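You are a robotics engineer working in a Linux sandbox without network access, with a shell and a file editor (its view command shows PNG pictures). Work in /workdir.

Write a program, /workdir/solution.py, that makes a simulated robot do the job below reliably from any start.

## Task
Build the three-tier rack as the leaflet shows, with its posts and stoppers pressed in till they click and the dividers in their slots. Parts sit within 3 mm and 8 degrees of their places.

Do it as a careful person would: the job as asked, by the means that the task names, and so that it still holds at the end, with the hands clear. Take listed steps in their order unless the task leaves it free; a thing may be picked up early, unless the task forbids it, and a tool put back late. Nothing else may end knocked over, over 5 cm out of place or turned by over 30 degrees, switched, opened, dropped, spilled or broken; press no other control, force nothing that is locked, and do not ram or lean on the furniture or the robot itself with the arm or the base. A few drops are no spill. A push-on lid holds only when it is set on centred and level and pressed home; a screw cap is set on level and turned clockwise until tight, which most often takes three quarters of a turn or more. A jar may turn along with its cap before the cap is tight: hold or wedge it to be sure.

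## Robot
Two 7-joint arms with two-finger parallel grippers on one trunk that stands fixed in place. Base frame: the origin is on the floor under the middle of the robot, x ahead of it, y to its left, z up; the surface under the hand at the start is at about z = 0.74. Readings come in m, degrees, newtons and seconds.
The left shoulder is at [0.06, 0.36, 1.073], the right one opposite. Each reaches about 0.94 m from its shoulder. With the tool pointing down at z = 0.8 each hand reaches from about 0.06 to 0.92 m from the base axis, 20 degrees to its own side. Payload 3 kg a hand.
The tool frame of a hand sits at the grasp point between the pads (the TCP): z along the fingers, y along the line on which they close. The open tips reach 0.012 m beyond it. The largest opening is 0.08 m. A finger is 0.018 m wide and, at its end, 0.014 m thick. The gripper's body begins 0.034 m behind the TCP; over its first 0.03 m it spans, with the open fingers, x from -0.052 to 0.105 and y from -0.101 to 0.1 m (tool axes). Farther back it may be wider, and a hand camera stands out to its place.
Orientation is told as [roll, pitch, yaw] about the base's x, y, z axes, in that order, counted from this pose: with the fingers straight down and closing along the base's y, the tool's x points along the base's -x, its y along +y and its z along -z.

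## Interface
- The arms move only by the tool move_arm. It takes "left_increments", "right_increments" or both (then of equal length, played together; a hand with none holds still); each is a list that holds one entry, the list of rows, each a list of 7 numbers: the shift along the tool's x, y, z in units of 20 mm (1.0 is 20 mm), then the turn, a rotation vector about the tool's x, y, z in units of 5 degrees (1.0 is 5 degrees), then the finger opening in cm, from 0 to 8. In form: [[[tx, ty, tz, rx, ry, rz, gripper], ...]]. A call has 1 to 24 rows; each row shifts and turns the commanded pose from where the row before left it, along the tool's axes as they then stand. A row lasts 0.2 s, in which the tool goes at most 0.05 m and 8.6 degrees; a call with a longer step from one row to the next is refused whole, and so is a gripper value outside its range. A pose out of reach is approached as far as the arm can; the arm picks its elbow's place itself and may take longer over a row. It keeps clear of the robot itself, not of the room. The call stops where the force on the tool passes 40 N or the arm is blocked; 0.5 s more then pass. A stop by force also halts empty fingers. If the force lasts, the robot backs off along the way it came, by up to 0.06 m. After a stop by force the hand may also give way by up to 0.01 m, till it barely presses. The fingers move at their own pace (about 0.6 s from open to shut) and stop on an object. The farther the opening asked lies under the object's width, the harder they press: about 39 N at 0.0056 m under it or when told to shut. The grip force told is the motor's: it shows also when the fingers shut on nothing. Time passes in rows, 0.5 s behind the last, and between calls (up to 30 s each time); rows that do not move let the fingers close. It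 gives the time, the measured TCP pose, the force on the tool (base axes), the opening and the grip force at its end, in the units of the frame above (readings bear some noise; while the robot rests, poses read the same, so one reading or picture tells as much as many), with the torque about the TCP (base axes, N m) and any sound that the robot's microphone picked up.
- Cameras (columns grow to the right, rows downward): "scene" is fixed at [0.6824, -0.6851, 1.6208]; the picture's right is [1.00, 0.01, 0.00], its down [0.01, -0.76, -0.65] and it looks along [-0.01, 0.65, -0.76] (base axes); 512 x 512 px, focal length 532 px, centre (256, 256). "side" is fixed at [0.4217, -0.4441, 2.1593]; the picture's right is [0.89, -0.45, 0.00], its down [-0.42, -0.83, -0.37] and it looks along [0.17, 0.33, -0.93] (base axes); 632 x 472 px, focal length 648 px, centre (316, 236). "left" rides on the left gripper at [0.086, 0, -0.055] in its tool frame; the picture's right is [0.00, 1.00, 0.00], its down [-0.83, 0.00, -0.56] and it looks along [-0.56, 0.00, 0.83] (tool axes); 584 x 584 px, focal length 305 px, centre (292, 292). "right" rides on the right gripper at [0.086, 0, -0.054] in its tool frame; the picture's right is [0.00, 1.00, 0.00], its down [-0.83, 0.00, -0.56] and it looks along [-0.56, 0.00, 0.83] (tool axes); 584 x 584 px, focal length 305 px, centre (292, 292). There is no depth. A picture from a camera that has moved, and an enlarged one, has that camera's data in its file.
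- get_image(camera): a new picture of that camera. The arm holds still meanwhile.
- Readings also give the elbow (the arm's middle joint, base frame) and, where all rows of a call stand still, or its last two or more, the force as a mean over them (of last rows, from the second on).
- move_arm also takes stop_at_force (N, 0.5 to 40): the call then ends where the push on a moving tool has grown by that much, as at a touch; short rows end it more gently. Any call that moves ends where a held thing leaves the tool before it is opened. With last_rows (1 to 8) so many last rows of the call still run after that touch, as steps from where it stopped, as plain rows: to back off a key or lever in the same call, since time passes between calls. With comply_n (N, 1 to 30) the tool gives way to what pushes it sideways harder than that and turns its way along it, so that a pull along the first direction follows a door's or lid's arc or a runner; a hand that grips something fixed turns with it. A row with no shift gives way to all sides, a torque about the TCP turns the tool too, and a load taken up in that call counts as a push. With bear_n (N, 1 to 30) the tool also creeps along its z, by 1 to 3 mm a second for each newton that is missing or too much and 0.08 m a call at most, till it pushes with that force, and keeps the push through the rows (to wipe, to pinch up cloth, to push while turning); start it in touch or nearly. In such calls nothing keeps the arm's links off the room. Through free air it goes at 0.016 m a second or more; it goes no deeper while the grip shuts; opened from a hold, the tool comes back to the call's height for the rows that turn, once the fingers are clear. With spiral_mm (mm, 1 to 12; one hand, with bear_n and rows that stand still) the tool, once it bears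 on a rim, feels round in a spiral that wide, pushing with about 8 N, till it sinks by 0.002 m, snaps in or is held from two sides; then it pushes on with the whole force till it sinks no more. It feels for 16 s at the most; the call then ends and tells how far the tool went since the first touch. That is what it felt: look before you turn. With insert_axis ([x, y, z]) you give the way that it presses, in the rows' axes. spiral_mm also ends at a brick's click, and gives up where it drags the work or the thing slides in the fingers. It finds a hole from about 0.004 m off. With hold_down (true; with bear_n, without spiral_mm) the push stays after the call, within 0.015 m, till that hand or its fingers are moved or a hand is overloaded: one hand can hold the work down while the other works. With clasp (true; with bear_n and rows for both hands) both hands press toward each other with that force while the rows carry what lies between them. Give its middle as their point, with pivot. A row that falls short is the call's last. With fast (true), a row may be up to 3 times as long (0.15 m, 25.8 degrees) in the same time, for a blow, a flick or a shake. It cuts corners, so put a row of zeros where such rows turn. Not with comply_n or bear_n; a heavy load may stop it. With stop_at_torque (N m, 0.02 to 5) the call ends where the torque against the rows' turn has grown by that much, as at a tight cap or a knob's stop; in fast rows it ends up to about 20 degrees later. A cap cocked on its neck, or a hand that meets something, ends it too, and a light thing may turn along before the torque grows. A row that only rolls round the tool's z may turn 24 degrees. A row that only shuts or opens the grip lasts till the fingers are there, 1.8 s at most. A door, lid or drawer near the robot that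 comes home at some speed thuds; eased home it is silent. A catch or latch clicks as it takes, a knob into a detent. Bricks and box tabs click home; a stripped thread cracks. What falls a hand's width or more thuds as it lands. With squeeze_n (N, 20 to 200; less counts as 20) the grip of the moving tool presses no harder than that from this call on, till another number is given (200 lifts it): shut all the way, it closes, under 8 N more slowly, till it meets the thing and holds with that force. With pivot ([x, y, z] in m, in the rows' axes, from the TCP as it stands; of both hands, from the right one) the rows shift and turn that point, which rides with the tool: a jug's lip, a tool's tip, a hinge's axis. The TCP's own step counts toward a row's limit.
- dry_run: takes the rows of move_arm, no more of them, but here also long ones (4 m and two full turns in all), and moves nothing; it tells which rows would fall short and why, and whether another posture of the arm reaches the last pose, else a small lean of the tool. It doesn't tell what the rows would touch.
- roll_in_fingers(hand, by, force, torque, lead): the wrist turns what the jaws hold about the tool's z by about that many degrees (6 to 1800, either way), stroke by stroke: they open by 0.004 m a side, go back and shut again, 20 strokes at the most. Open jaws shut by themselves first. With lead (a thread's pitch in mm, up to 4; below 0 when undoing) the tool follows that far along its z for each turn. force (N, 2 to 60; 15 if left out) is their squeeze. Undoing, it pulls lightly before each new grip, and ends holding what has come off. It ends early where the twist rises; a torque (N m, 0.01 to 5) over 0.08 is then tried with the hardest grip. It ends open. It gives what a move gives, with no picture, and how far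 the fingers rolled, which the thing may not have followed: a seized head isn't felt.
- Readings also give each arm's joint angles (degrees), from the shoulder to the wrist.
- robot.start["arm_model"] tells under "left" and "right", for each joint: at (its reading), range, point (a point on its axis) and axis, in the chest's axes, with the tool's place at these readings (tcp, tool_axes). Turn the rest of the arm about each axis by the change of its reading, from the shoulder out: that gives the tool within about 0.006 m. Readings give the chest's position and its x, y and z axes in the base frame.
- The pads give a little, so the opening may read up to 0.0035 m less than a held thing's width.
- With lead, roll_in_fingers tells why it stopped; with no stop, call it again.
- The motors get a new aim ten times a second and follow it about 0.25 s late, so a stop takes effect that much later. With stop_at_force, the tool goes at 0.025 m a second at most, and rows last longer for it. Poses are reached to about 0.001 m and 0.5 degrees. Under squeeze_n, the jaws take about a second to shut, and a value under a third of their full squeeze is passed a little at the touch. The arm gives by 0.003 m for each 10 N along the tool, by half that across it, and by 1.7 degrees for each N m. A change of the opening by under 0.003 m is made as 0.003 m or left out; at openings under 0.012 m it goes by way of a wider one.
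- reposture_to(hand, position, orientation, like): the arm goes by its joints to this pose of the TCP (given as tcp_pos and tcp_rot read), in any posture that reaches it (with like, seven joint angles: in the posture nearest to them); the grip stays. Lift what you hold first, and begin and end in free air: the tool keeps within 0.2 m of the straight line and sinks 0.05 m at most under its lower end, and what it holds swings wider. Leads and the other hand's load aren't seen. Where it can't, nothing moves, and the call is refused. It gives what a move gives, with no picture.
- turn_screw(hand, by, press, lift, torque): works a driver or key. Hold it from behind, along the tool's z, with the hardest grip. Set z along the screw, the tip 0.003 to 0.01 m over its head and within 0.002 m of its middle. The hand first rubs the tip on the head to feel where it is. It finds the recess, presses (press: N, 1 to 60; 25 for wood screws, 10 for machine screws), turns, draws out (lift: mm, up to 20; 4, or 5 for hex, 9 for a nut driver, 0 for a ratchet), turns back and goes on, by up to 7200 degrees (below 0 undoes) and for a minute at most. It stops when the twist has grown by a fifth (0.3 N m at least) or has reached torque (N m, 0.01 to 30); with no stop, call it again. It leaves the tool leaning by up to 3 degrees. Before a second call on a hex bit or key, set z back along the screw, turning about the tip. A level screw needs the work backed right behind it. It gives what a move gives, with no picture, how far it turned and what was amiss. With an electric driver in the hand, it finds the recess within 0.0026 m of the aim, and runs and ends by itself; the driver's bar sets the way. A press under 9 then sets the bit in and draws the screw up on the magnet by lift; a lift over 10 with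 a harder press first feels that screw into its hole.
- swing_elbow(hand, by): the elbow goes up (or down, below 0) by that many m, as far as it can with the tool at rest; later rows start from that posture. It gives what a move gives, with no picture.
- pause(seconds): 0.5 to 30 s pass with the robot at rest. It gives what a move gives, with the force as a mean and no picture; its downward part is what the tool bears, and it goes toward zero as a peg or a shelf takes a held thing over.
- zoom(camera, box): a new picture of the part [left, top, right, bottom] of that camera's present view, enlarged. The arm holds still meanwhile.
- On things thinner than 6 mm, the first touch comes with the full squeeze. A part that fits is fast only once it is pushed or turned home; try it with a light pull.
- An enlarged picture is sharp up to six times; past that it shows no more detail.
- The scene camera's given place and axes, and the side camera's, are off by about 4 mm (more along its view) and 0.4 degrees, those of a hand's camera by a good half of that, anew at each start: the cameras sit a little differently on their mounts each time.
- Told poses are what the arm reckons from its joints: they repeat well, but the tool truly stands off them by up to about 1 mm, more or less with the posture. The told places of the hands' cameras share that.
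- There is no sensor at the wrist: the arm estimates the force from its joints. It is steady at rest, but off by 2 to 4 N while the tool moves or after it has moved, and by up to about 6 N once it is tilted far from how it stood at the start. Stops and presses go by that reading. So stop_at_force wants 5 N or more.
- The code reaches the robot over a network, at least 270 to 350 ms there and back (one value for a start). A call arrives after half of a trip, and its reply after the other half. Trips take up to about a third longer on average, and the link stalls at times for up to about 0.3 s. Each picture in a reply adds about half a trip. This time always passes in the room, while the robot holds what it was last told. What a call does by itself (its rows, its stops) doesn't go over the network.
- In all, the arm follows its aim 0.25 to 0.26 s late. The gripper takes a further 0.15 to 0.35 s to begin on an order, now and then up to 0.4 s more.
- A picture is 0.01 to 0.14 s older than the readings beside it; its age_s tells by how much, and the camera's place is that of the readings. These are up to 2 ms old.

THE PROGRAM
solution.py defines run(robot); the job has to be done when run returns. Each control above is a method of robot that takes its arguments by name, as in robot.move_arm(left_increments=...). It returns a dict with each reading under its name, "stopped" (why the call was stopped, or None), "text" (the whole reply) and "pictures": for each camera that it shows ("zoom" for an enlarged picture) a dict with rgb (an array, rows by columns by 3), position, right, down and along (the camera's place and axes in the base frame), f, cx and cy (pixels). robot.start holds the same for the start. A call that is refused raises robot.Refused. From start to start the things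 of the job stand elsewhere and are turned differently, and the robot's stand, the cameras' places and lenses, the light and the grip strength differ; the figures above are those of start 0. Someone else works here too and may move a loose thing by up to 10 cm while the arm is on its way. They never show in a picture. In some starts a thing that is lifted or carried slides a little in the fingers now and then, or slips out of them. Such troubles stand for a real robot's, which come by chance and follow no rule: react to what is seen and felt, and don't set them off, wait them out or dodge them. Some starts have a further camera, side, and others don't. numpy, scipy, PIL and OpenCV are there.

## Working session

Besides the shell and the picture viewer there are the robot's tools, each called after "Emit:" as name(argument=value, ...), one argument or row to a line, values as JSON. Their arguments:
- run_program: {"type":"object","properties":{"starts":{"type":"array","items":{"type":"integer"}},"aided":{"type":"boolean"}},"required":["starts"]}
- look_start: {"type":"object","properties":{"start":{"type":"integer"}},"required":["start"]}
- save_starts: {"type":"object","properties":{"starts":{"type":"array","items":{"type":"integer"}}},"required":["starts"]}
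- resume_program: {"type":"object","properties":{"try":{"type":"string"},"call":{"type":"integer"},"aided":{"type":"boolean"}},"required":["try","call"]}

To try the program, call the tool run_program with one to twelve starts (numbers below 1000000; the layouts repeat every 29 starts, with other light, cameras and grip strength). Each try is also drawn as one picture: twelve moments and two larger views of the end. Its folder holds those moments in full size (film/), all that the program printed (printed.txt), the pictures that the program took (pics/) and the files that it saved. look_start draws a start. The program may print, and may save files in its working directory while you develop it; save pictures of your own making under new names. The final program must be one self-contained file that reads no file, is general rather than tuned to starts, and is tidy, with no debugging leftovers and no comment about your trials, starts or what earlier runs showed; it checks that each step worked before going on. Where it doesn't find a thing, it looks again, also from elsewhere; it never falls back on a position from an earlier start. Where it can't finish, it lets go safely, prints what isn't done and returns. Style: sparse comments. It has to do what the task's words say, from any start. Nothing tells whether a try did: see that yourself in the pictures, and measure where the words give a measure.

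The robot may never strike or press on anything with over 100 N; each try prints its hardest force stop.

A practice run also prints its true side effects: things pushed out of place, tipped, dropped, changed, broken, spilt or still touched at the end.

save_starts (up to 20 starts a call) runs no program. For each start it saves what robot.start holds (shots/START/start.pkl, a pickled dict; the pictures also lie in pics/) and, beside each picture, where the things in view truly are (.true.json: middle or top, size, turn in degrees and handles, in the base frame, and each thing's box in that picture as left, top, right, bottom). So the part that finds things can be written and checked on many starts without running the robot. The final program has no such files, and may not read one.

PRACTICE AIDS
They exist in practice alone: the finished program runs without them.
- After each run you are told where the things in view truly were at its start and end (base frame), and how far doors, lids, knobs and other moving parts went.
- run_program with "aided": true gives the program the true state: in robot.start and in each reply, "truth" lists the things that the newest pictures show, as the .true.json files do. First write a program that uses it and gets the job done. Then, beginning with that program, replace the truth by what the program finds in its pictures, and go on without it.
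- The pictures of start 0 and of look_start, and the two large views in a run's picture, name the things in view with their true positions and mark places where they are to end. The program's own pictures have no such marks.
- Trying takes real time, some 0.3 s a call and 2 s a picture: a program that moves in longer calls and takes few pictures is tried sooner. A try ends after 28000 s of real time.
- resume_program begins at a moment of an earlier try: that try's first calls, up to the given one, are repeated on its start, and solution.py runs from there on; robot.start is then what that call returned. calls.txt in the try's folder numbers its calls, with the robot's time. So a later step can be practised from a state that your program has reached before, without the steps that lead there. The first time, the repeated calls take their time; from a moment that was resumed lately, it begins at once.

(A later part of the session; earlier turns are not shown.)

```bash
cd /workdir && wc -l src/* && cat src/10_geometry* src/15_dev*
```

```text
   158 src/10_geometry.py
    68 src/15_dev.py
   273 src/20_vision.py
   326 src/30_bench.py
   271 src/40_arm.py
   247 src/50_planning.py
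   639 src/60_job.py
  1982 total
"""Builds the three-tier rack: finds the parts with the hand cameras, plans each grasp and checks each step."""
import itertools
from dataclasses import dataclass

import cv2
import numpy as np
from scipy import ndimage
from scipy.spatial import ConvexHull
from scipy.spatial.transform import Rotation

MM = 0.001
DEG = np.pi / 180
UP = np.array([0.0, 0.0, 1.0])
DOWN = np.diag([-1.0, 1.0, -1.0])

TABLE = 0.740
BOARD = 0.749
HOLDER = 0.7645
TRAY_HEIGHT = 0.040
TIER = 0.105
PEG = 0.014
SOCKETS = [(x, y) for x in (-0.099, 0.099) for y in (-0.069, 0.069)]
SLOTS = (-0.031, 0.031)
TRAYS = ('lavender', 'pink', 'teal')


def pose(place=(0, 0, 0), turn=None):
    result = np.eye(4)
    result[:3, 3] = place
    if turn is not None:
        result[:3, :3] = turn
    return result


def spin(vector):
    return Rotation.from_rotvec(vector).as_matrix()


def flat(x, y, z, yaw=0.0):
    return pose((x, y, z), spin(UP * yaw * DEG))


def inverse(frame):
    return pose(-frame[:3, :3].T @ frame[:3, 3], frame[:3, :3].T)


def apply(frame, points):
    return np.asarray(points, float) @ frame[:3, :3].T + frame[:3, 3]


def unit(vector):
    return vector / np.maximum(np.linalg.norm(vector, axis=-1, keepdims=True), 1e-12)


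def square(vectors, to):
    return unit(vectors - (vectors * to).sum(-1, keepdims=True) * to)


def wrap(angle, period=360):
    return (angle + period / 2) % period - period / 2


def heading(vector):
    return np.arctan2(vector[..., 1], vector[..., 0]) / DEG


def lean(frame):
    return np.arccos(np.clip(frame[2, 2], -1, 1)) / DEG


class Solid:
    """A convex piece."""

    def __init__(self, points):
        self.points = np.array(points, float)
        self.planes = np.unique(ConvexHull(self.points).equations.round(7), axis=0)
        self.middle = self.points.mean(0)
        self.radius = np.linalg.norm(self.points - self.middle, axis=1).max()

    def entry(self, origin, rays):
        """How far each ray goes before it enters the piece, infinite where it misses."""
        result = np.full(len(rays), np.inf)
        offset = self.middle - origin
        near = np.flatnonzero(offset @ offset - (rays @ offset) ** 2 < self.radius ** 2)
        if len(near):
            rate = rays[near] @ self.planes[:, :3].T
            gap = self.planes[:, :3] @ origin + self.planes[:, 3]
            reach = -gap / np.where(np.abs(rate) < 1e-9, 1e-9, rate)
            enter = np.where(rate < 0, reach, -np.inf).max(1)
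            leave = np.where(rate >= 0, reach, np.inf).min(1)
            result[near] = np.where((enter < leave) & (enter > 0), enter, np.inf)
        return result

    def cloud(self, spacing):
        low, high = self.points.min(0), self.points.max(0)
        axes = [np.linspace(a, b, int(np.ceil((b - a) / spacing)) + 1) for a, b in zip(low, high)]
        grid = np.stack(np.meshgrid(*axes), -1).reshape(-1, 3)
        depth = (grid @ self.planes[:, :3].T + self.planes[:, 3]).max(1)
        return np.vstack([self.points[::1 + len(self.points) // 40], grid[(depth < 1e-5) & (depth > -0.6 * spacing)]])


def block(xs, ys, zs):
    return Solid(np.array(list(itertools.product(xs, ys, zs))) * MM)


def turned(profile, x=0.0, y=0.0):
    """A lathed piece from (height, radius) pairs in mm."""
    angles = np.arange(32) * np.pi / 16
    return Solid([(x + r * MM * np.cos(a), y + r * MM * np.sin(a), z * MM) for z, r in profile for a in angles])


def wall(along, across, side):
    corners = [(end * (along - inset), side * (across - inset - thick), z) for end in (-1, 1) for thick in (0, 3)
               for inset, z in ((0.9, 1.5), (0, 40.2))]
    return Solid(np.array(corners)[:, [0, 1, 2] if along > across else [1, 0, 2]] * MM)


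SHAPES = {
    'tray': [block((-89, 89), (-59, 59), (1, 4))]
            + [wall(*size, side) for size in ((93, 63), (63, 93)) for side in (-1, 1)]
            + [turned([(0, 10.5), (40, 10.5)], x, y) for x, y in SOCKETS],
    'divider': [Solid([np.array([a * (59.5 - cut), b * (1.9 - cut), 20 + c * (19 + cut)]) * MM
                       for a, b, c in itertools.product((-1, 1), repeat=3) for cut in (0, 1)])],
    'post': [turned([(0, 5), (1.5, 6), (14, 6)]), turned([(14, 9), (79, 9)]), turned([(79, 5), (88, 5), (91, 3)])],
    'stopper': [turned([(0, 5), (1.5, 6), (14, 6)]), turned([(14, 9), (17, 11), (28, 11), (33, 7)])],
}


class Thing:
    """A part of the kit. Its frame lies at its underside, or at the tip of its lower peg."""

    def __init__(self, kind, colour, frame):
        self.kind, self.colour, self.pose = kind, colour, frame
        self.solids = SHAPES[kind]
        self.tray = None
        self.failed = []

    @property
    def middle(self):
        return apply(self.pose, UP * {'post': 0.0455, 'stopper': 0.0225}.get(self.kind, 0.02))

    @property
    def upright(self):
        return lean(self.pose) < 40

    def __str__(self):
        return f'{self.colour} {self.kind}'


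PALM = [block((-20, 20), (-101, 101), (-110, -34)), block((-52, -20), (-17, 17), (-85, -46))]
WRIST = [block((75, 110), (-13, 13), (-84, -50)), block((20, 100), (-13, 13), (-105, -70)),
         turned([(-270, 48), (-110, 48)]), turned([(-160, 30), (-116, 30)], -0.043, 0.043)]


def fingers(opening):
    return [Solid([(x * MM, side * (opening / 2 + y * MM), z * MM) for x in (-9, 9)
                   for y, z in ((0, 12), (12, 12), (14.5, 9), (14.5, -7), (26, -22), (26, -34), (0, -34))])
            for side in (-1, 1)]
import time as _time  #D
_LOG = {'file': None, 'pic': 0}  #D
np.set_printoptions(precision=4, suppress=True, linewidth=200)  #D
def note(*words):  #D
    if _LOG['file'] is None: _LOG['file'] = open('log.txt', 'w')  #D
    print(*words, file=_LOG['file'], flush=True)  #D
def mm(v): return np.round(np.asarray(v) * 1000, 1).tolist()  #D
def st(s): return '(' + ' '.join(f'{v:.4f}' for v in s[:3]) + ' ' + ' '.join(f'{v:.1f}' for v in s[3:]) + ')'  #D
def note_reply(arm, reply, target, options):  #D
    heard = [l for l in reply['text'].split('\n') if not l.startswith(('left', 'right', 't:', 'chest', 'stopped'))]  #D
    m = stance_of(arm.tool, target[3])  #D
    note(f"      t{reply['t']:.0f} {arm.side[0]}", st(m), 'err', mm(m[:3] - target[:3]), np.round(m[3:] - target[3:], 1).tolist(), 'F', arm.force.tolist(), 'w', arm.width, 'q', np.rint(arm.joints).astype(int).tolist(), options or '', (reply['stopped'] or '')[:110], ' '.join(heard)[:200])  #D
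def note_picture(name, shots, things, scene, faint=False):  #D
    from PIL import Image  #D
    ims = []  #D
    for sh in shots:  #D
        im = np.clip(sh.rgb, 0, 255).astype(np.uint8).copy()  #D
        for t in things:  #D
            px = sh.outline(t, scene, faint and t.colour == 'white')[1]; off = sh.edges(t, scene, 2 * MM, faint)[2]  #D
            for q, o in zip(px, off): cv2.circle(im, tuple(int(round((v - .5) * 8)) for v in q), 7, (0, 255, 0) if np.isfinite(o) else (255, 0, 0), -1, cv2.LINE_AA, 3)  #D
        ims.append(cv2.resize(im, (584, 584)))  #D
    _LOG['pic'] += 1  #D
    Image.fromarray(np.hstack(ims)).save(f"v{_LOG['pic']:03d}_{name}.jpg", quality=88)  #D
    note(f"   picture v{_LOG['pic']:03d}_{name}")  #D
def twist(T): return mm(T[:3, 3]) + np.round(Rotation.from_matrix(T[:3, :3]).as_rotvec(degrees=True), 1).tolist()  #D
def note_bench(b):  #D
    note('bench', {k: len(b.loose(k)) for k in ('tray', 'post', 'divider', 'stopper')}, 'kit', b.kit.pose[:2, 3], 'leaflet', b.leaflet and b.leaflet.pose[:2, 3], 'doubts', len(b.doubts))  #D
    for t in b.loose('tray') + b.loose('stopper'): note('   ', t, t.middle, 'lean', round(lean(t.pose)), 'head', round(heading(t.pose[:3, 0] if t.kind == 'tray' else -t.pose[:3, 2]), 1))  #D
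import pickle as _pk, os as _os, glob as _glob  #D
def dump(name, job, shots=()):  #D
    class P(_pk.Pickler):  #D
        def persistent_id(self, o):  #D
            if o is job.left.robot: return 'robot'  #D
            if isinstance(o, type) or callable(o) and hasattr(o, '__code__'):  #D
                if getattr(o, '__module__', 0) == dump.__module__ and globals().get(o.__name__) is o: return o.__name__  #D
    slim = []  #D
    for s in shots:  #D
        c = Shot.__new__(Shot); c.__dict__.update(s.__dict__); c.maps = {}; c.rgb = np.clip(s.rgb + .5, 0, 255).astype(np.uint8); slim.append(c)  #D
    with open(name + '.pkl', 'wb') as f: P(f).dump((job, slim))  #D
def undump(path, robot=None):  #D
    class U(_pk.Unpickler):  #D
        def persistent_load(self, k): return robot if k == 'robot' else globals()[k]  #D
    job, shots = U(open(path, 'rb')).load()  #D
    for s in shots: s.rgb = s.rgb.astype(np.float32)  #D
    return job, shots  #D
def resumed(robot):  #D
    if robot.start['t'] < 1: return None  #D
    path = min(_glob.glob(RESUME + '/job*.pkl'), key=lambda p: abs(int(p[-8:-4]) - robot.start['t']))  #D
    note('resumed', path, robot.start['t'])  #D
    job = undump(path, robot)[0]  #D
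    for arm in job.arms: arm.read(robot.start)  #D
    return job  #D
_SP = {'rng': None, 'hold': None, 'left': None, 'count': 0}  #D
def spoil(arm, rows, options):  #D
    if not DROPS or not arm.held or options or arm.other.opening == 0: return  #D
    if _SP['rng'] is None: _SP['rng'] = np.random.default_rng(int(abs(arm.robot.start['right_tcp_pos'][0]) * 1e4) + SEED)  #D
    if _SP['hold'] is not arm.origin:  #D
        _SP['hold'] = arm.origin; r = _SP['rng']  #D
        _SP['left'] = int(r.integers(4, 24)) if r.random() < DROPS.get(arm.held.kind, 0) and _SP['count'] < DROPS['most'] else None  #D
    if _SP['left'] is not None:  #D
        k = _SP['left']; _SP['left'] -= len(rows)  #D
        if k < len(rows):  #D
            _SP['left'] = None; _SP['count'] += 1; note('SPOIL', arm.held); tail = len(rows) - k  #D
            rows[k + 1:] = [r for r in rows[k + 1:k + 4]] + [[0.0] * 7 for _ in range(4)]  #D
            for r in rows[k:k + 4]: r[6] = min(arm.width * 100 + 1.2, 8)  #D
            del rows[24 * (k // 24 + 1):]  #D
            arm.spoilt = True  #D
DROPS, SEED, RESUME = {}, 0, ''  #D
```

```bash
cd /workdir && cat src/40_arm*
```

```text
BALLS = MM * np.array([(0, -35, -5, 32), (0, 35, -5, 32), (0, -70, -70, 48), (0, 0, -70, 55), (0, 70, -70, 48),
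                       (85, 0, -72, 38), (0, 0, -140, 80), (0, 0, -210, 70)])


class Trouble(Exception):
    """A step went wrong and may be tried again."""


def frames(stances):
    """A stance is x, y, z, yaw, roll and pitch, which tips the hand about its closing axis."""
    stances = np.atleast_2d(stances)
    (cy, cr, cp), (sy, sr, sp), zero = np.cos(stances[:, 3:].T * DEG), np.sin(stances[:, 3:].T * DEG), 0 * stances[:, 0]
    return np.array([[sy * sr * sp - cy * cp, -sy * cr, -cy * sp - sy * sr * cp, stances[:, 0]],
                     [-sy * cp - cy * sr * sp, cy * cr, cy * sr * cp - sy * sp, stances[:, 1]],
                     [cr * sp, sr, -cr * cp, stances[:, 2]], [zero, zero, zero, zero + 1]]).transpose(2, 0, 1)


def stance_of(tool, yaw):
    angles = Rotation.from_matrix(tool[..., :3, :3] @ DOWN).as_euler('ZXY', degrees=True)
    angles[..., 0] = yaw + wrap(angles[..., 0] - yaw)
    return np.concatenate([tool[..., :3, 3], angles], -1)


def raised(stance, height):
    return stance + np.array([0, 0, height, 0, 0, 0])


def paced(path, step, turn=7.5):
    """Even steps along a path of stances."""
    path = np.asarray(path)
    moves = np.diff(path, axis=0)
    spans = np.maximum(np.linalg.norm(moves[:, :3], axis=1) / step, np.abs(moves[:, 3:]).sum(1) / turn)
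    clock = np.concatenate([[0], np.cumsum(spans + 1e-9)])
    ticks = np.linspace(0, clock[-1], int(np.ceil(clock[-1])) + 1)
    return np.column_stack([np.interp(ticks, clock, values) for values in path.T])


def rows_along(path, opening):
    tools = frames(path)
    steps = np.linalg.inv(tools[:-1]) @ tools[1:]
    turns = Rotation.from_matrix(steps[:, :3, :3]).as_rotvec(degrees=True)
    return np.column_stack([steps[:, :3, 3] / 0.02, turns / 5, np.full(len(steps), opening * 100)]).tolist()


class Arm:
    def __init__(self, robot, side):
        start = robot.start
        self.robot, self.side, self.sign = robot, side, 1 if side == 'left' else -1
        chest = pose(start['chest position'], np.transpose(start['chest axes']))
        self.model = {key: np.array(value) for key, value in start['arm_model'][side].items()}
        self.shoulder = apply(chest, self.model['point'][0])
        self.other = self.held = self.hold = self.origin = self.dropped = None
        self.read(start)
        self.stance = stance_of(self.tool, self.sign * self.joints[6] + heading(self.tool[:3, 3] - self.shoulder))
        self.opening, self.clearance = 0.08, 0.02
        self.parked = np.array([0.48, 0.58 * self.sign, 1.12, 0, 0, 0])
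        self.clicked = False
        self.eye = Eye()
        self.lens = start['pictures'][side]
        self.mount = inverse(self.tool) @ camera_pose(self.lens)

    def read(self, reply):
        turn = Rotation.from_euler('xyz', reply[f'{self.side}_tcp_rot'], degrees=True).as_matrix() @ DOWN
        self.tool = pose(reply[f'{self.side}_tcp_pos'], turn)
        self.joints = np.array(reply[f'{self.side}_joint angles'])
        self.force = np.array(reply[f'{self.side}_force'])
        self.width = reply[f'{self.side}_grip_width']
        self.time = reply['t']  #D
        if self.held:
            self.held.pose = self.tool @ self.hold

    def follow(self, path, **options):
        """Plays a path that begins at the present stance. Gives the reason if it was stopped."""
        rows = rows_along(path, self.opening)
        spoil(self, rows, options)  #D
        for first in range(0, len(rows), 24):
            reply = self.robot.move_arm(**{f'{self.side}_increments': [rows[first:first + 24]]}, **options)
            self.read(reply)
            self.other.read(reply)
            self.clicked |= any(word in reply['text'] for word in ('snap', 'click'))
            aim = path[min(first + 24, len(rows))]
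            # The joints move in small steps, so only a part of a small error is taken up.
            share = 1 if reply['stopped'] or self.miss(aim) > 2.5 * MM else 0.35
            self.stance = aim + share * (stance_of(self.tool, aim[3]) - aim)
            note_reply(self, reply, aim, options)  #D
            self.check_grip('left the tool' in (reply['stopped'] or ''))
            self.other.check_grip()
            if reply['stopped']:
                return reply['stopped']
        return None

    def check_grip(self, gone=False):
        if self.held and not self.clicked and (gone or self.width < 1.2 * MM):
            self.dropped, self.held = self.held, None
            raise Trouble(f'the {self.dropped} slipped out')

    def line(self, goal, step=0.02, **options):
        return self.follow(paced([self.stance, goal], step), **options)

    def go(self, path):
        stopped = self.follow(path)
        if stopped:
            raise Trouble(f'the {self.side} arm was stopped: {stopped}')

    def miss(self, goal):
        error = stance_of(self.tool, goal[3]) - goal
        return np.linalg.norm(error[:3]) + 0.06 * DEG * np.linalg.norm(error[3:])

    def settle(self, goal):
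        for _ in range(3):
            self.go(paced([self.stance, goal], 0.012))
            if self.miss(goal) < 1.7 * MM:
                return
        if self.miss(goal) > 4 * MM:
            raise Trouble(f'the {self.side} arm falls short')

    def lower(self, depth, force, step):
        return self.line(raised(self.stance, -depth), step, stop_at_force=force)

    def ease(self):
        """Takes the push off what the hand has set down."""
        for _ in range(3):
            if self.force[2] > 6:
                self.line(raised(self.stance, (self.force[2] - 3) * 0.35 * MM))

    def grip(self, opening):
        self.opening = opening
        self.follow(np.array([self.stance, self.stance]))

    def take(self, thing, clearance):
        """Notes how a thing is held, and the opening that lets it go."""
        self.held, self.hold, self.clearance, self.clicked = thing, inverse(self.tool) @ thing.pose, clearance, False

    def release(self, opening):
        self.held = None
        self.grip(opening)

    def linkage(self, joints):
        """The tool's pose in the chest's axes at these joint angles, and how it moves with each of them."""
        frame, axes = np.eye(4), []
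        for angle, point, axis in zip(joints - self.model['at'], self.model['point'], self.model['axis']):
            axes.append((apply(frame, point), frame[:3, :3] @ axis))
            turn = spin(unit(axis) * angle * DEG)
            frame = frame @ pose(point - turn @ point, turn)
        tool = frame @ pose(self.model['tcp'], self.model['tool_axes'].T)
        return tool, np.array([[*np.cross(axis, tool[:3, 3] - point), *(0.15 * axis)] for point, axis in axes]).T

    def raise_elbow(self, slack):
        """Brings the elbow back on top, where the plans expect it. The tool may stray by the slack meanwhile."""
        if abs(self.joints[2]) < 14:
            return
        kept, joints, postures = self.linkage(self.joints)[0], self.joints.copy(), []

        def error(angles):
            tool = self.linkage(angles)[0]
            turn = Rotation.from_matrix(kept[:3, :3] @ tool[:3, :3].T).as_rotvec()
            return np.concatenate([kept[:3, 3] - tool[:3, 3], 0.15 * turn])

        for twist in np.linspace(joints[2], 0, int(abs(joints[2]) / 4) + 1)[1:]:
            joints[2] = twist
            for _ in range(4):
                rates = self.linkage(joints)[1] * (np.arange(7) != 2)
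                step = np.linalg.solve(rates.T @ rates + 1e-5 * np.eye(7), rates.T @ error(joints)) / DEG
                joints += np.clip(step, -10, 10)
            low, high = self.model['range'].T
            if np.linalg.norm(error(joints)) < 2 * MM and (joints > low + 6).all() and (joints < high - 6).all():
                postures.append(joints.copy())
        orientation = Rotation.from_matrix(frames(self.stance)[0, :3, :3] @ DOWN).as_euler('xyz', degrees=True)
        while postures and abs(self.joints[2] - postures[-1][2]) > 8:
            near = [k for k, like in enumerate(postures) if np.linalg.norm(error((self.joints + like) / 2)) < slack]
            if not near:
                return
            try:
                reply = self.robot.reposture_to(hand=self.side, position=self.stance[:3].tolist(),
                                                orientation=orientation.tolist(), like=postures[near[-1]].tolist())
            except self.robot.Refused as why:
                note('      refused', str(why)[:150])  #D
                return
            self.read(reply)
            note_reply(self, reply, self.stance, 'elbow')  #D
            self.check_grip()
            postures = postures[near[-1] + 1:]

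    def shot(self, about=None, size=None):
        """A picture from the hand camera, enlarged to show this size about a point if one is given."""
        if about is None:
            picture = self.robot.get_image(camera=self.side)['pictures'][self.side]
        else:
            x, y, depth = apply(inverse(self.tool @ self.mount), about)
            f, centre = self.lens['f'], np.array([self.lens['cx'], self.lens['cy']])
            half = int(np.clip(size / 2 * f / max(depth, 0.05), 50, centre.min() - 1))
            middle = np.clip(centre + f * np.array([x, y]) / max(depth, 0.05), half, 2 * centre - half).astype(int)
            box = [*(middle - half).tolist(), *(middle + half).tolist()]
            picture = self.robot.zoom(camera=self.side, box=box)['pictures']['zoom']
        return Shot(picture, self.eye, [(self.tool, fingers(self.width) + PALM),
                                        (self.other.tool, fingers(self.other.width) + PALM + WRIST)])

    def posture(self, stances):
        """Rough arm postures with the elbow up: stretch, wrist bend and twist, and the wrist's and elbow's places."""
        stances = np.atleast_2d(stances)
        tools = frames(stances)
        pointing = tools[:, :3, 2]
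        flange = tools[:, :3, 3] - 0.207 * pointing
        outward = square(flange - self.shoulder, pointing)
        stretch = np.linalg.norm(flange - 0.088 * outward - self.shoulder, axis=1)
        offset = outward
        for _ in range(3):
            wrist = flange - 0.088 * offset
            span = np.linalg.norm(wrist - self.shoulder, axis=1, keepdims=True)
            line = (wrist - self.shoulder) / span
            up = square(UP, line)
            along = np.minimum((span ** 2 + 0.3266 ** 2 - 0.3928 ** 2) / (2 * span), 0.3266)
            elbow = self.shoulder + along * line + np.sqrt(np.maximum(0.3266 ** 2 - along ** 2, 0)) * up
            forearm = unit(wrist - elbow)
            forearm = 0.978 * forearm - 0.21 * square(up, forearm)
            offset = unit(square(forearm, pointing) + 0.3 * outward)
        bend = np.arccos(np.clip((forearm * pointing).sum(1), -1, 1)) / DEG * np.sign((forearm * outward).sum(1))
        twist = np.arctan2(-(offset * tools[:, :3, 1]).sum(1), -(offset * tools[:, :3, 0]).sum(1)) / DEG
        wound = stances[:, 3] - heading(stances[:, :3] - self.shoulder)
        return stretch, bend, self.sign * (wound + wrap(twist - wound)), wrist, elbow

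    def unwound(self, stances):
        """The same poses with the yaw counted within the wrist's range."""
        middle = heading(stances[..., :3] - self.shoulder) - 45 * self.sign
        return np.concatenate([stances[..., :3], (middle + wrap(stances[..., 3] - middle))[..., None],
                               stances[..., 4:]], -1)

    def strain(self, stances, rise=0.0):
        """How awkward each stance is, infinite where it is out of reach."""
        stances = np.atleast_2d(stances)
        stretch, bend, twist, _, _ = self.posture(stances)
        stretch = np.maximum(stretch, self.posture(raised(stances, rise))[0] - 0.004)
        cost = ((np.maximum(stretch - 0.64, 0) / 0.06) ** 2 + 2 * ramp(stretch, 0.7, 0.717) + 0.5 * (stances[:, 5] / 45) ** 2
                + 1.5 * (np.maximum(25 - bend, 0) / 25) ** 2 + 0.5 * ((twist + 30) / 160) ** 2)
        possible = (stretch < 0.717) & (bend > -20) & (np.abs(twist + 45) < 155) & (np.abs(stances[:, 5]) < 100)
        return np.where(possible, cost, np.inf)

    def aimed(self, point, yaw, pitch, distance, gaze=34):
        """The stance that shows a point at this angle from the fingers' direction."""
        stance = np.array([0, 0, 0, yaw, 0, pitch], float)
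        stance[:3] = point - apply(frames(stance)[0], self.mount[:3, 3] + distance * spin([0, -gaze * DEG, 0]) @ UP)
        return stance

    def bulk(self, stances):
        """Balls that cover the arm and what it holds."""
        balls = BALLS
        if self.held:
            cloud = apply(self.hold, CLOUDS[self.held.kind])
            balls = np.vstack([balls, np.pad(cloud[::len(cloud) // 30], ((0, 0), (0, 1)), constant_values=0.02)])
        hand = np.vstack([apply(tool, balls[:, :3]) for tool in frames(stances)])
        forearm = self.forearm(stances).reshape(-1, 3)
        radii = np.tile(balls[:, 3], len(hand) // len(balls))
        return np.vstack([hand, forearm]), np.concatenate([radii, np.full(len(forearm), 0.075)])

    def gap(self, stances):
        """How far these stances keep from the other arm."""
        (mine, my_radii), (its, its_radii) = self.bulk(stances), self.other.bulk(self.other.stance)
        return (np.linalg.norm(mine[:, None] - its, axis=2) - my_radii[:, None] - its_radii).min()

    def hides(self, points, cameras):
        """Which of these cameras the hand's body keeps from seeing all of the points."""
        back, hidden = inverse(self.tool), np.zeros(len(cameras), bool)
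        for point, solid in itertools.product(apply(back, points), PALM + WRIST):
            hidden |= np.isfinite(solid.entry(point, unit(apply(back, cameras) - point)))
        return hidden

    def forearm(self, stances):
        _, _, _, wrist, elbow = self.posture(stances)
        return wrist[:, None] + np.linspace(0, 1, 6)[:, None] * (elbow - wrist)[:, None]
```

```bash
cd /workdir && cat src/50_planning*
```

```text
BODY = np.vstack([solid.cloud(0.01) for solid in PALM + WRIST[:2]] + [solid.cloud(0.014) for solid in WRIST[2:]])
FINGERS = np.array([solid.cloud(0.003) for solid in fingers(0.0)])
CLOUDS = {kind: np.vstack([solid.cloud(0.012 if kind == 'tray' else 0.006) for solid in solids])
          for kind, solids in SHAPES.items()}
PITCHES = (0, -12, 12, -22, 22, -30, 30, -38, 38, -45, 45)
SLACK = 5 * MM
LIFT = 0.02
LIKENESS = np.array([20, 20, 20, 0.05, 0, 0.05])


def finger_cloud(opening, stride=1):
    shift = np.multiply.outer(opening, [[0, 0.5, 0]])
    return np.concatenate([FINGERS[0, ::stride] - shift, FINGERS[1, ::stride] + shift], -2)


def hand_cloud(opening, held=None, hold=None):
    return np.vstack([BODY, finger_cloud(opening, 5)] + ([apply(hold, CLOUDS[held.kind])] if held else []))


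def carried(stances, cloud):
    tools = frames(stances)
    return cloud @ tools[:, :3, :3].transpose(0, 2, 1) + tools[:, None, :3, 3]


class Room:
    """The heights of everything on the table, grown by several margins. The hand comes and goes from above."""

    def __init__(self, bench, things):
        self.top = bench.heights(things)
        unknown = np.abs(FLOOR[..., 1] - bench.kit.pose[1, 3]) > 0.43 if bench.kit else True
        self.tight = cv2.dilate(self.top, disc(0.002))
        # A fingertip may brush a loose stopper, which gives way.
        fixed = bench.heights([thing for thing in things if thing not in bench.loose('stopper')])
        self.firm = np.maximum(cv2.dilate(fixed, disc(0.002)), cv2.erode(self.top, disc(0.002)))
        self.snug = cv2.dilate(self.top, disc(0.006))
        self.wide = cv2.dilate(np.maximum(self.top, np.float32(TABLE + 0.1) * unknown), disc(0.018))
        self.broad = cv2.dilate(self.top, np.ones((61, 61), np.uint8))
        self.known = {}

    @staticmethod
    def sunk(level, points):
        return (level[cell_of(points)] - points[..., 2]).max(-1)

    def sift(self, arm, stances, openings, costs, slack):
        """The numbers of the stances that pass a quick test for room, the cheapest first."""
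        order = np.argsort(costs)[:np.isfinite(costs).sum()]
        for batch in np.split(order, range(60, len(order), 300)) if len(order) else ():
            tips = carried(stances[batch], finger_cloud(openings[batch], 13))
            depth = np.maximum(self.sunk(self.firm, tips), self.sunk(self.snug, carried(stances[batch], BODY[::9])))
            yield from batch[(depth < slack) & (self.sunk(self.broad, arm.forearm(stances[batch])) < -0.07)]

    def crowding(self, stance, opening):
        """How far the hand has to be raised from a stance so as not to touch, and how cramped it then is."""
        key = (opening, *np.rint(stance * (1e4, 1e4, 1e4, 5, 5, 5)))
            tips, body = carried(stance, finger_cloud(opening))[0], carried(stance, BODY)[0]
            rise = max(self.sunk(self.firm, tips) + 0.8 * MM, self.sunk(self.snug, body) + 3 * MM, 0)
            self.known[key] = rise, (300 * rise + 2 * (self.sunk(self.tight, tips) > rise)
                                     + 0.4 * ramp(self.sunk(self.snug, tips) - rise, 0, 0.006)
                                     + 0.8 * ramp(self.sunk(self.wide, body) - rise, -0.012, 0.02))

    def in_sight(self, camera, point):
        line = point + unit(camera - point) * np.arange(0.03, np.linalg.norm(camera - point), 0.005)[:, None]
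        return self.sunk(self.tight, line) < 0

    def route(self, arm, start, goal, cloud, level=False):
        """The corners of a path that goes up, across within reach, and down."""
        path = paced([start, goal], 0.01, 3)
        if len(path) <= 3:
            return [path]
        along = np.linspace(0, 1, len(path))
        if not level:
            path[:, 5] *= 1 - ramp(abs(goal[3] - start[3]), 40, 120) * np.minimum(1.3 * np.sin(np.pi * along), 1)
        low, free = min(start[2], goal[2]), ramp(np.minimum(along, 1 - along) * len(path), 0, 4)
        gaps = np.abs(along[:, None] - along) * len(path)
        for _ in range(3):
            excess = np.maximum(arm.posture(path)[0] - 0.695, 0)
            excess = np.max(excess - 0.004 * gaps, axis=1) * free
            path[:, :2] -= 1.1 * excess[:, None] * unit(path[:, :2] - arm.shoulder[:2])
            need = path[:, 2] + np.maximum(self.sunk(self.wide, carried(path, cloud)) + LIFT,
                                           self.sunk(self.broad, arm.forearm(path)) + 0.08)
            need = np.maximum(np.max(need - 0.012 * np.maximum(gaps - 2, 0), axis=1), low)
            path[:, 2] = np.minimum(np.maximum.accumulate(need), np.maximum.accumulate(need[::-1])[::-1])
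        return [np.array([start, path[0]]), path, np.array([path[-1], goal])]


def sweep(legs, step):
    """Rows' stances along the legs of a route, which keep its corners."""
    pieces = [paced(leg, step)[1:] for leg in legs if np.abs(leg[-1] - leg[0]).max() > 1e-5]
    return np.vstack([legs[0][:1], *pieces, legs[-1][-1:]])


def backed(stance, distance):
    """A stance drawn back along the fingers."""
    return stance - np.pad(distance * frames(stance)[0, :3, 2], (0, 3))


def pinches(frame, points, opening, pitches=PITCHES):
    """Grips that close along a frame's y at these points of it (mm, with a cost), either way round."""
    for (*point, cost), turn, pitch in itertools.product(points, (0, 180), pitches):
        yield stance_of(frame @ frames([*np.multiply(point, MM), turn, 0, pitch])[0], 0.0), opening, cost


def fan(thing, points, yaws, opening):
    """Grips on a round part at these points and yaws at every pitch, with the fingertips above its underside."""
    for ((x, y, z), cost), yaw, pitch in itertools.product(points, yaws, PITCHES):
        tips = 0.012 * np.cos(pitch * DEG) + 0.009 * abs(np.sin(pitch * DEG))
        rise = 0 if thing.upright else max(tips + 1.6 * MM - RADIUS[thing.kind], 0)
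        yield np.array([x, y, z + rise, yaw, 0, pitch]), opening, cost


def grips(thing):
    """Ways to take hold of a thing that leave it as it lies: the stance, the opening and a cost."""
    if thing.kind == 'tray':
        for turn, wall, cost in ((0, 61.5, 0), (180, 61.5, 0), (90, 91.5, 0.4), (270, 91.5, 0.4)):
            yield from pinches(thing.pose @ flat(0, 0, 0, turn), [(0, wall, 30, cost)], 0.022)
    elif thing.kind == 'divider':
        yield from pinches(thing.pose, [(x, 0, 32, abs(x) / 40) for x in range(-30, 31, 15)], 0.02)
    else:
        heights = {('post', True): ((69, 0), (74, 0.3)), ('post', False): ((62, 0), (50, 0.3), (72, 0.4), (40, 1)),
                   ('stopper', True): ((28, 0), (31, 0.5)),
                   ('stopper', False): ((24, 0), (27, 0.15), (29, 0.4), (31, 0.8))}[thing.kind, thing.upright]
        bearing = heading(thing.pose[:3, 2])
        yield from fan(thing, [(apply(thing.pose, UP * height * MM), cost) for height, cost in heights],
                       range(0, 360, 15) if thing.upright else (bearing, bearing + 180), 2 * RADIUS[thing.kind] + 0.014)


def seizes(thing):
    """Grips on a part that only have to get it off its place. A stopper may turn between the pads."""
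    if thing.upright or thing.kind == 'tray':
        yield from grips(thing)
    elif thing.kind == 'divider':
        face = thing.pose @ pose(0.02 * UP, spin([-np.sign(thing.pose[2, 1]) * 90 * DEG, 0, 0]))
        points = [(side * x, 0, 7, abs(x - 35) / 20) for side in (-1, 1) for x in (25, 35, 45)]
        for opening, cost in ((0.054, 0), (0.046, 1)):
            for stance, _, extra in pinches(face, points, opening, (0, -12, 12)):
                yield stance, opening, cost + extra + abs(stance[5]) / 12
    else:
        middle, bearing = thing.middle, heading(thing.pose[:3, 2])
        offsets = (-0.005, 0, 0.005) if thing.kind == 'stopper' else np.arange(-0.04, 0.041, 0.01)
        for turn in range(0, 360, 15 if thing.kind == 'stopper' else 180):
            frame = flat(*middle, bearing + turn)
            slope = (frame[:3, 0] @ thing.pose[:3, 2]) * thing.pose[2, 2]
            across = apply(inverse(frame) @ thing.pose, CLOUDS[thing.kind])[:, 1]
            awkward = 1.5 * abs(np.sin(2 * turn * DEG)) + 0.5 * abs(np.sin(turn * DEG))
            for play, cost in ((0.011, awkward), (0.005, awkward + 0.5)):
                points = [(apply(frame, (x, (across.min() + across.max()) / 2, slope * x)),
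                           cost + 0.6 * abs(x) / offsets[-1]) for x in offsets]
                yield from fan(thing, points, [bearing + turn], np.ptp(across) + play)


def squared(thing, yaw):
    """The pose that a round part takes when the pads turn it square to them."""
    if thing.upright:
        return thing.pose @ flat(0, 0, 0, yaw - heading(thing.pose[:3, 0]))
    bearing = heading(-thing.pose[:3, 2])
    return lying(thing.kind, thing.middle, bearing + wrap(yaw - bearing, 180), lean(thing.pose)).pose


def alike(kind, goal, cost=0.0):
    """Goals that look the same as this one."""
    return [(goal @ flat(0, 0, 0, turn), cost) for turn in (range(0, 360, 15) if kind in RADIUS else (0, 180))]


def setting(arm, hold, opening, goals, room, yaw, limit=np.inf, slack=0.0):
    """The cost, stance and goal of the best way to set down what is held like this."""
    targets, costs = (np.array(values) for values in zip(*goals))
    stances = arm.unwound(stance_of(targets @ inverse(hold), 0.0))
    costs = costs + arm.strain(stances, 0.06) + np.abs(stances[:, 3] - yaw) / 300
    best = limit, None, None
    for k in room.sift(arm, stances, np.full(len(goals), opening), np.where(costs < limit, costs, np.inf), slack):
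        if costs[k] >= best[0]:
            break
        rise, cost = room.crowding(stances[k], opening)
        if rise <= slack and costs[k] + cost + 1000 * rise < best[0]:
            best = costs[k] + cost + 1000 * rise, stances[k], targets[k]
    return best


@dataclass
class Plan:
    cost: float
    arm: Arm
    thing: Thing
    ways: object
    pick: np.ndarray
    opening: float
    goals: list


def planned(arm, thing, ways, goals, before, after, near=None, limit=np.inf, extra=0.0):
    """The best of these ways for an arm to take a thing in one room, and to set it at one of the goals in another."""
    picks, openings, costs = (np.array(values) for values in zip(*ways(thing)))
    picks = arm.unwound(picks)
    costs = costs + extra + arm.strain(picks, 0.1 if thing.kind == 'post' else 0.05)
    if near is not None:
        costs = costs + np.minimum(np.abs(picks - near) @ LIKENESS, 1.5)
    for failed in thing.failed:
        costs = costs + 3 * ramp(np.abs(picks - failed) @ LIKENESS, 2, 0)
    best, least = None, min(cost for _, cost in goals) if goals else 0
    for k in before.sift(arm, picks, openings, costs, SLACK):
        if costs[k] + least >= limit:
            break
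        rise, cost = before.crowding(picks[k], openings[k])
        pick, cost = raised(picks[k], rise), costs[k] + cost if rise < SLACK else np.inf
        if goals and cost + least < limit:
            turns = thing.kind in RADIUS and (thing.upright or abs(wrap(pick[3] - heading(thing.pose[:3, 2]), 180)) < 50)
            hold = inverse(frames(pick)[0]) @ (squared(thing, pick[3]) if turns else thing.pose)
            rest, place, _ = setting(arm, hold, openings[k], goals, after, pick[3], limit - cost)
            cost = np.inf if place is None else cost + rest
        if cost < limit:
            best, limit = Plan(cost, arm, thing, ways, pick, openings[k], goals), cost
    return best


def handover(giver, goals, room):
    """How a divider held by its edges can pass to the other hand: both stances, and its pose in that hand."""
    taker, body = giver.other, PALM + WRIST + fingers(0.056)
    reach = np.vstack([hand_cloud(0.02) - UP * back for back in (0, 0.02, 0.05)])
    holds = []
    for hold in (giver.hold, giver.hold @ pose(0.04 * UP, DOWN)):
        for stance, opening, cost in grips(Thing('divider', 'yellow', np.eye(4))):
            grip = frames(stance)[0]
            points = apply(hold @ grip, reach)
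            gap = min((points @ solid.planes[:, :3].T + solid.planes[:, 3]).max(1).min() for solid in body)
            if gap > 5 * MM:
                cost += setting(taker, inverse(grip), opening, goals, room, 0.0)[0] + 2 * ramp(gap, 0.015, 0.005)
                holds.append((hold @ grip, inverse(grip), cost))
    best, limit = None, np.inf
    for x, z, yaw, roll in itertools.product((0.5, 0.58), (1.0, 1.15) * bool(holds), range(0, 360, 30), (-45, 45)):
        mine = giver.unwound(np.array([x, 0, z, yaw, roll, 0.0]))
        tools = frames(mine)[0] @ np.array([entry[0] for entry in holds])
        stances = taker.unwound(stance_of(tools, 0.0))
        costs = giver.strain(mine) + taker.strain(stances) + [entry[2] for entry in holds] + 2 * z
        costs[tools[:, 2, 2] > -0.4] = np.inf
        k = np.argmin(costs)
        if costs[k] < limit:
            hands = [apply(tool, hand_cloud(0.06)) for tool in (frames(mine)[0], tools[k])]
            apart = np.linalg.norm(giver.forearm(mine)[0][:, None] - taker.forearm(stances[k])[0], axis=2).min()
            if (apart > 0.22 and giver.sign * (hands[0][:, 1].mean() - hands[1][:, 1].mean()) > 0.05
                    and room.sunk(room.wide, np.vstack(hands)) < -2 * LIFT):
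                best, limit = (mine, stances[k], holds[k][1]), costs[k]
    note('   handover', len(holds), round(float(limit), 2), best and (st(best[0]), st(best[1]), twist(best[2])))  #D
    return best
```

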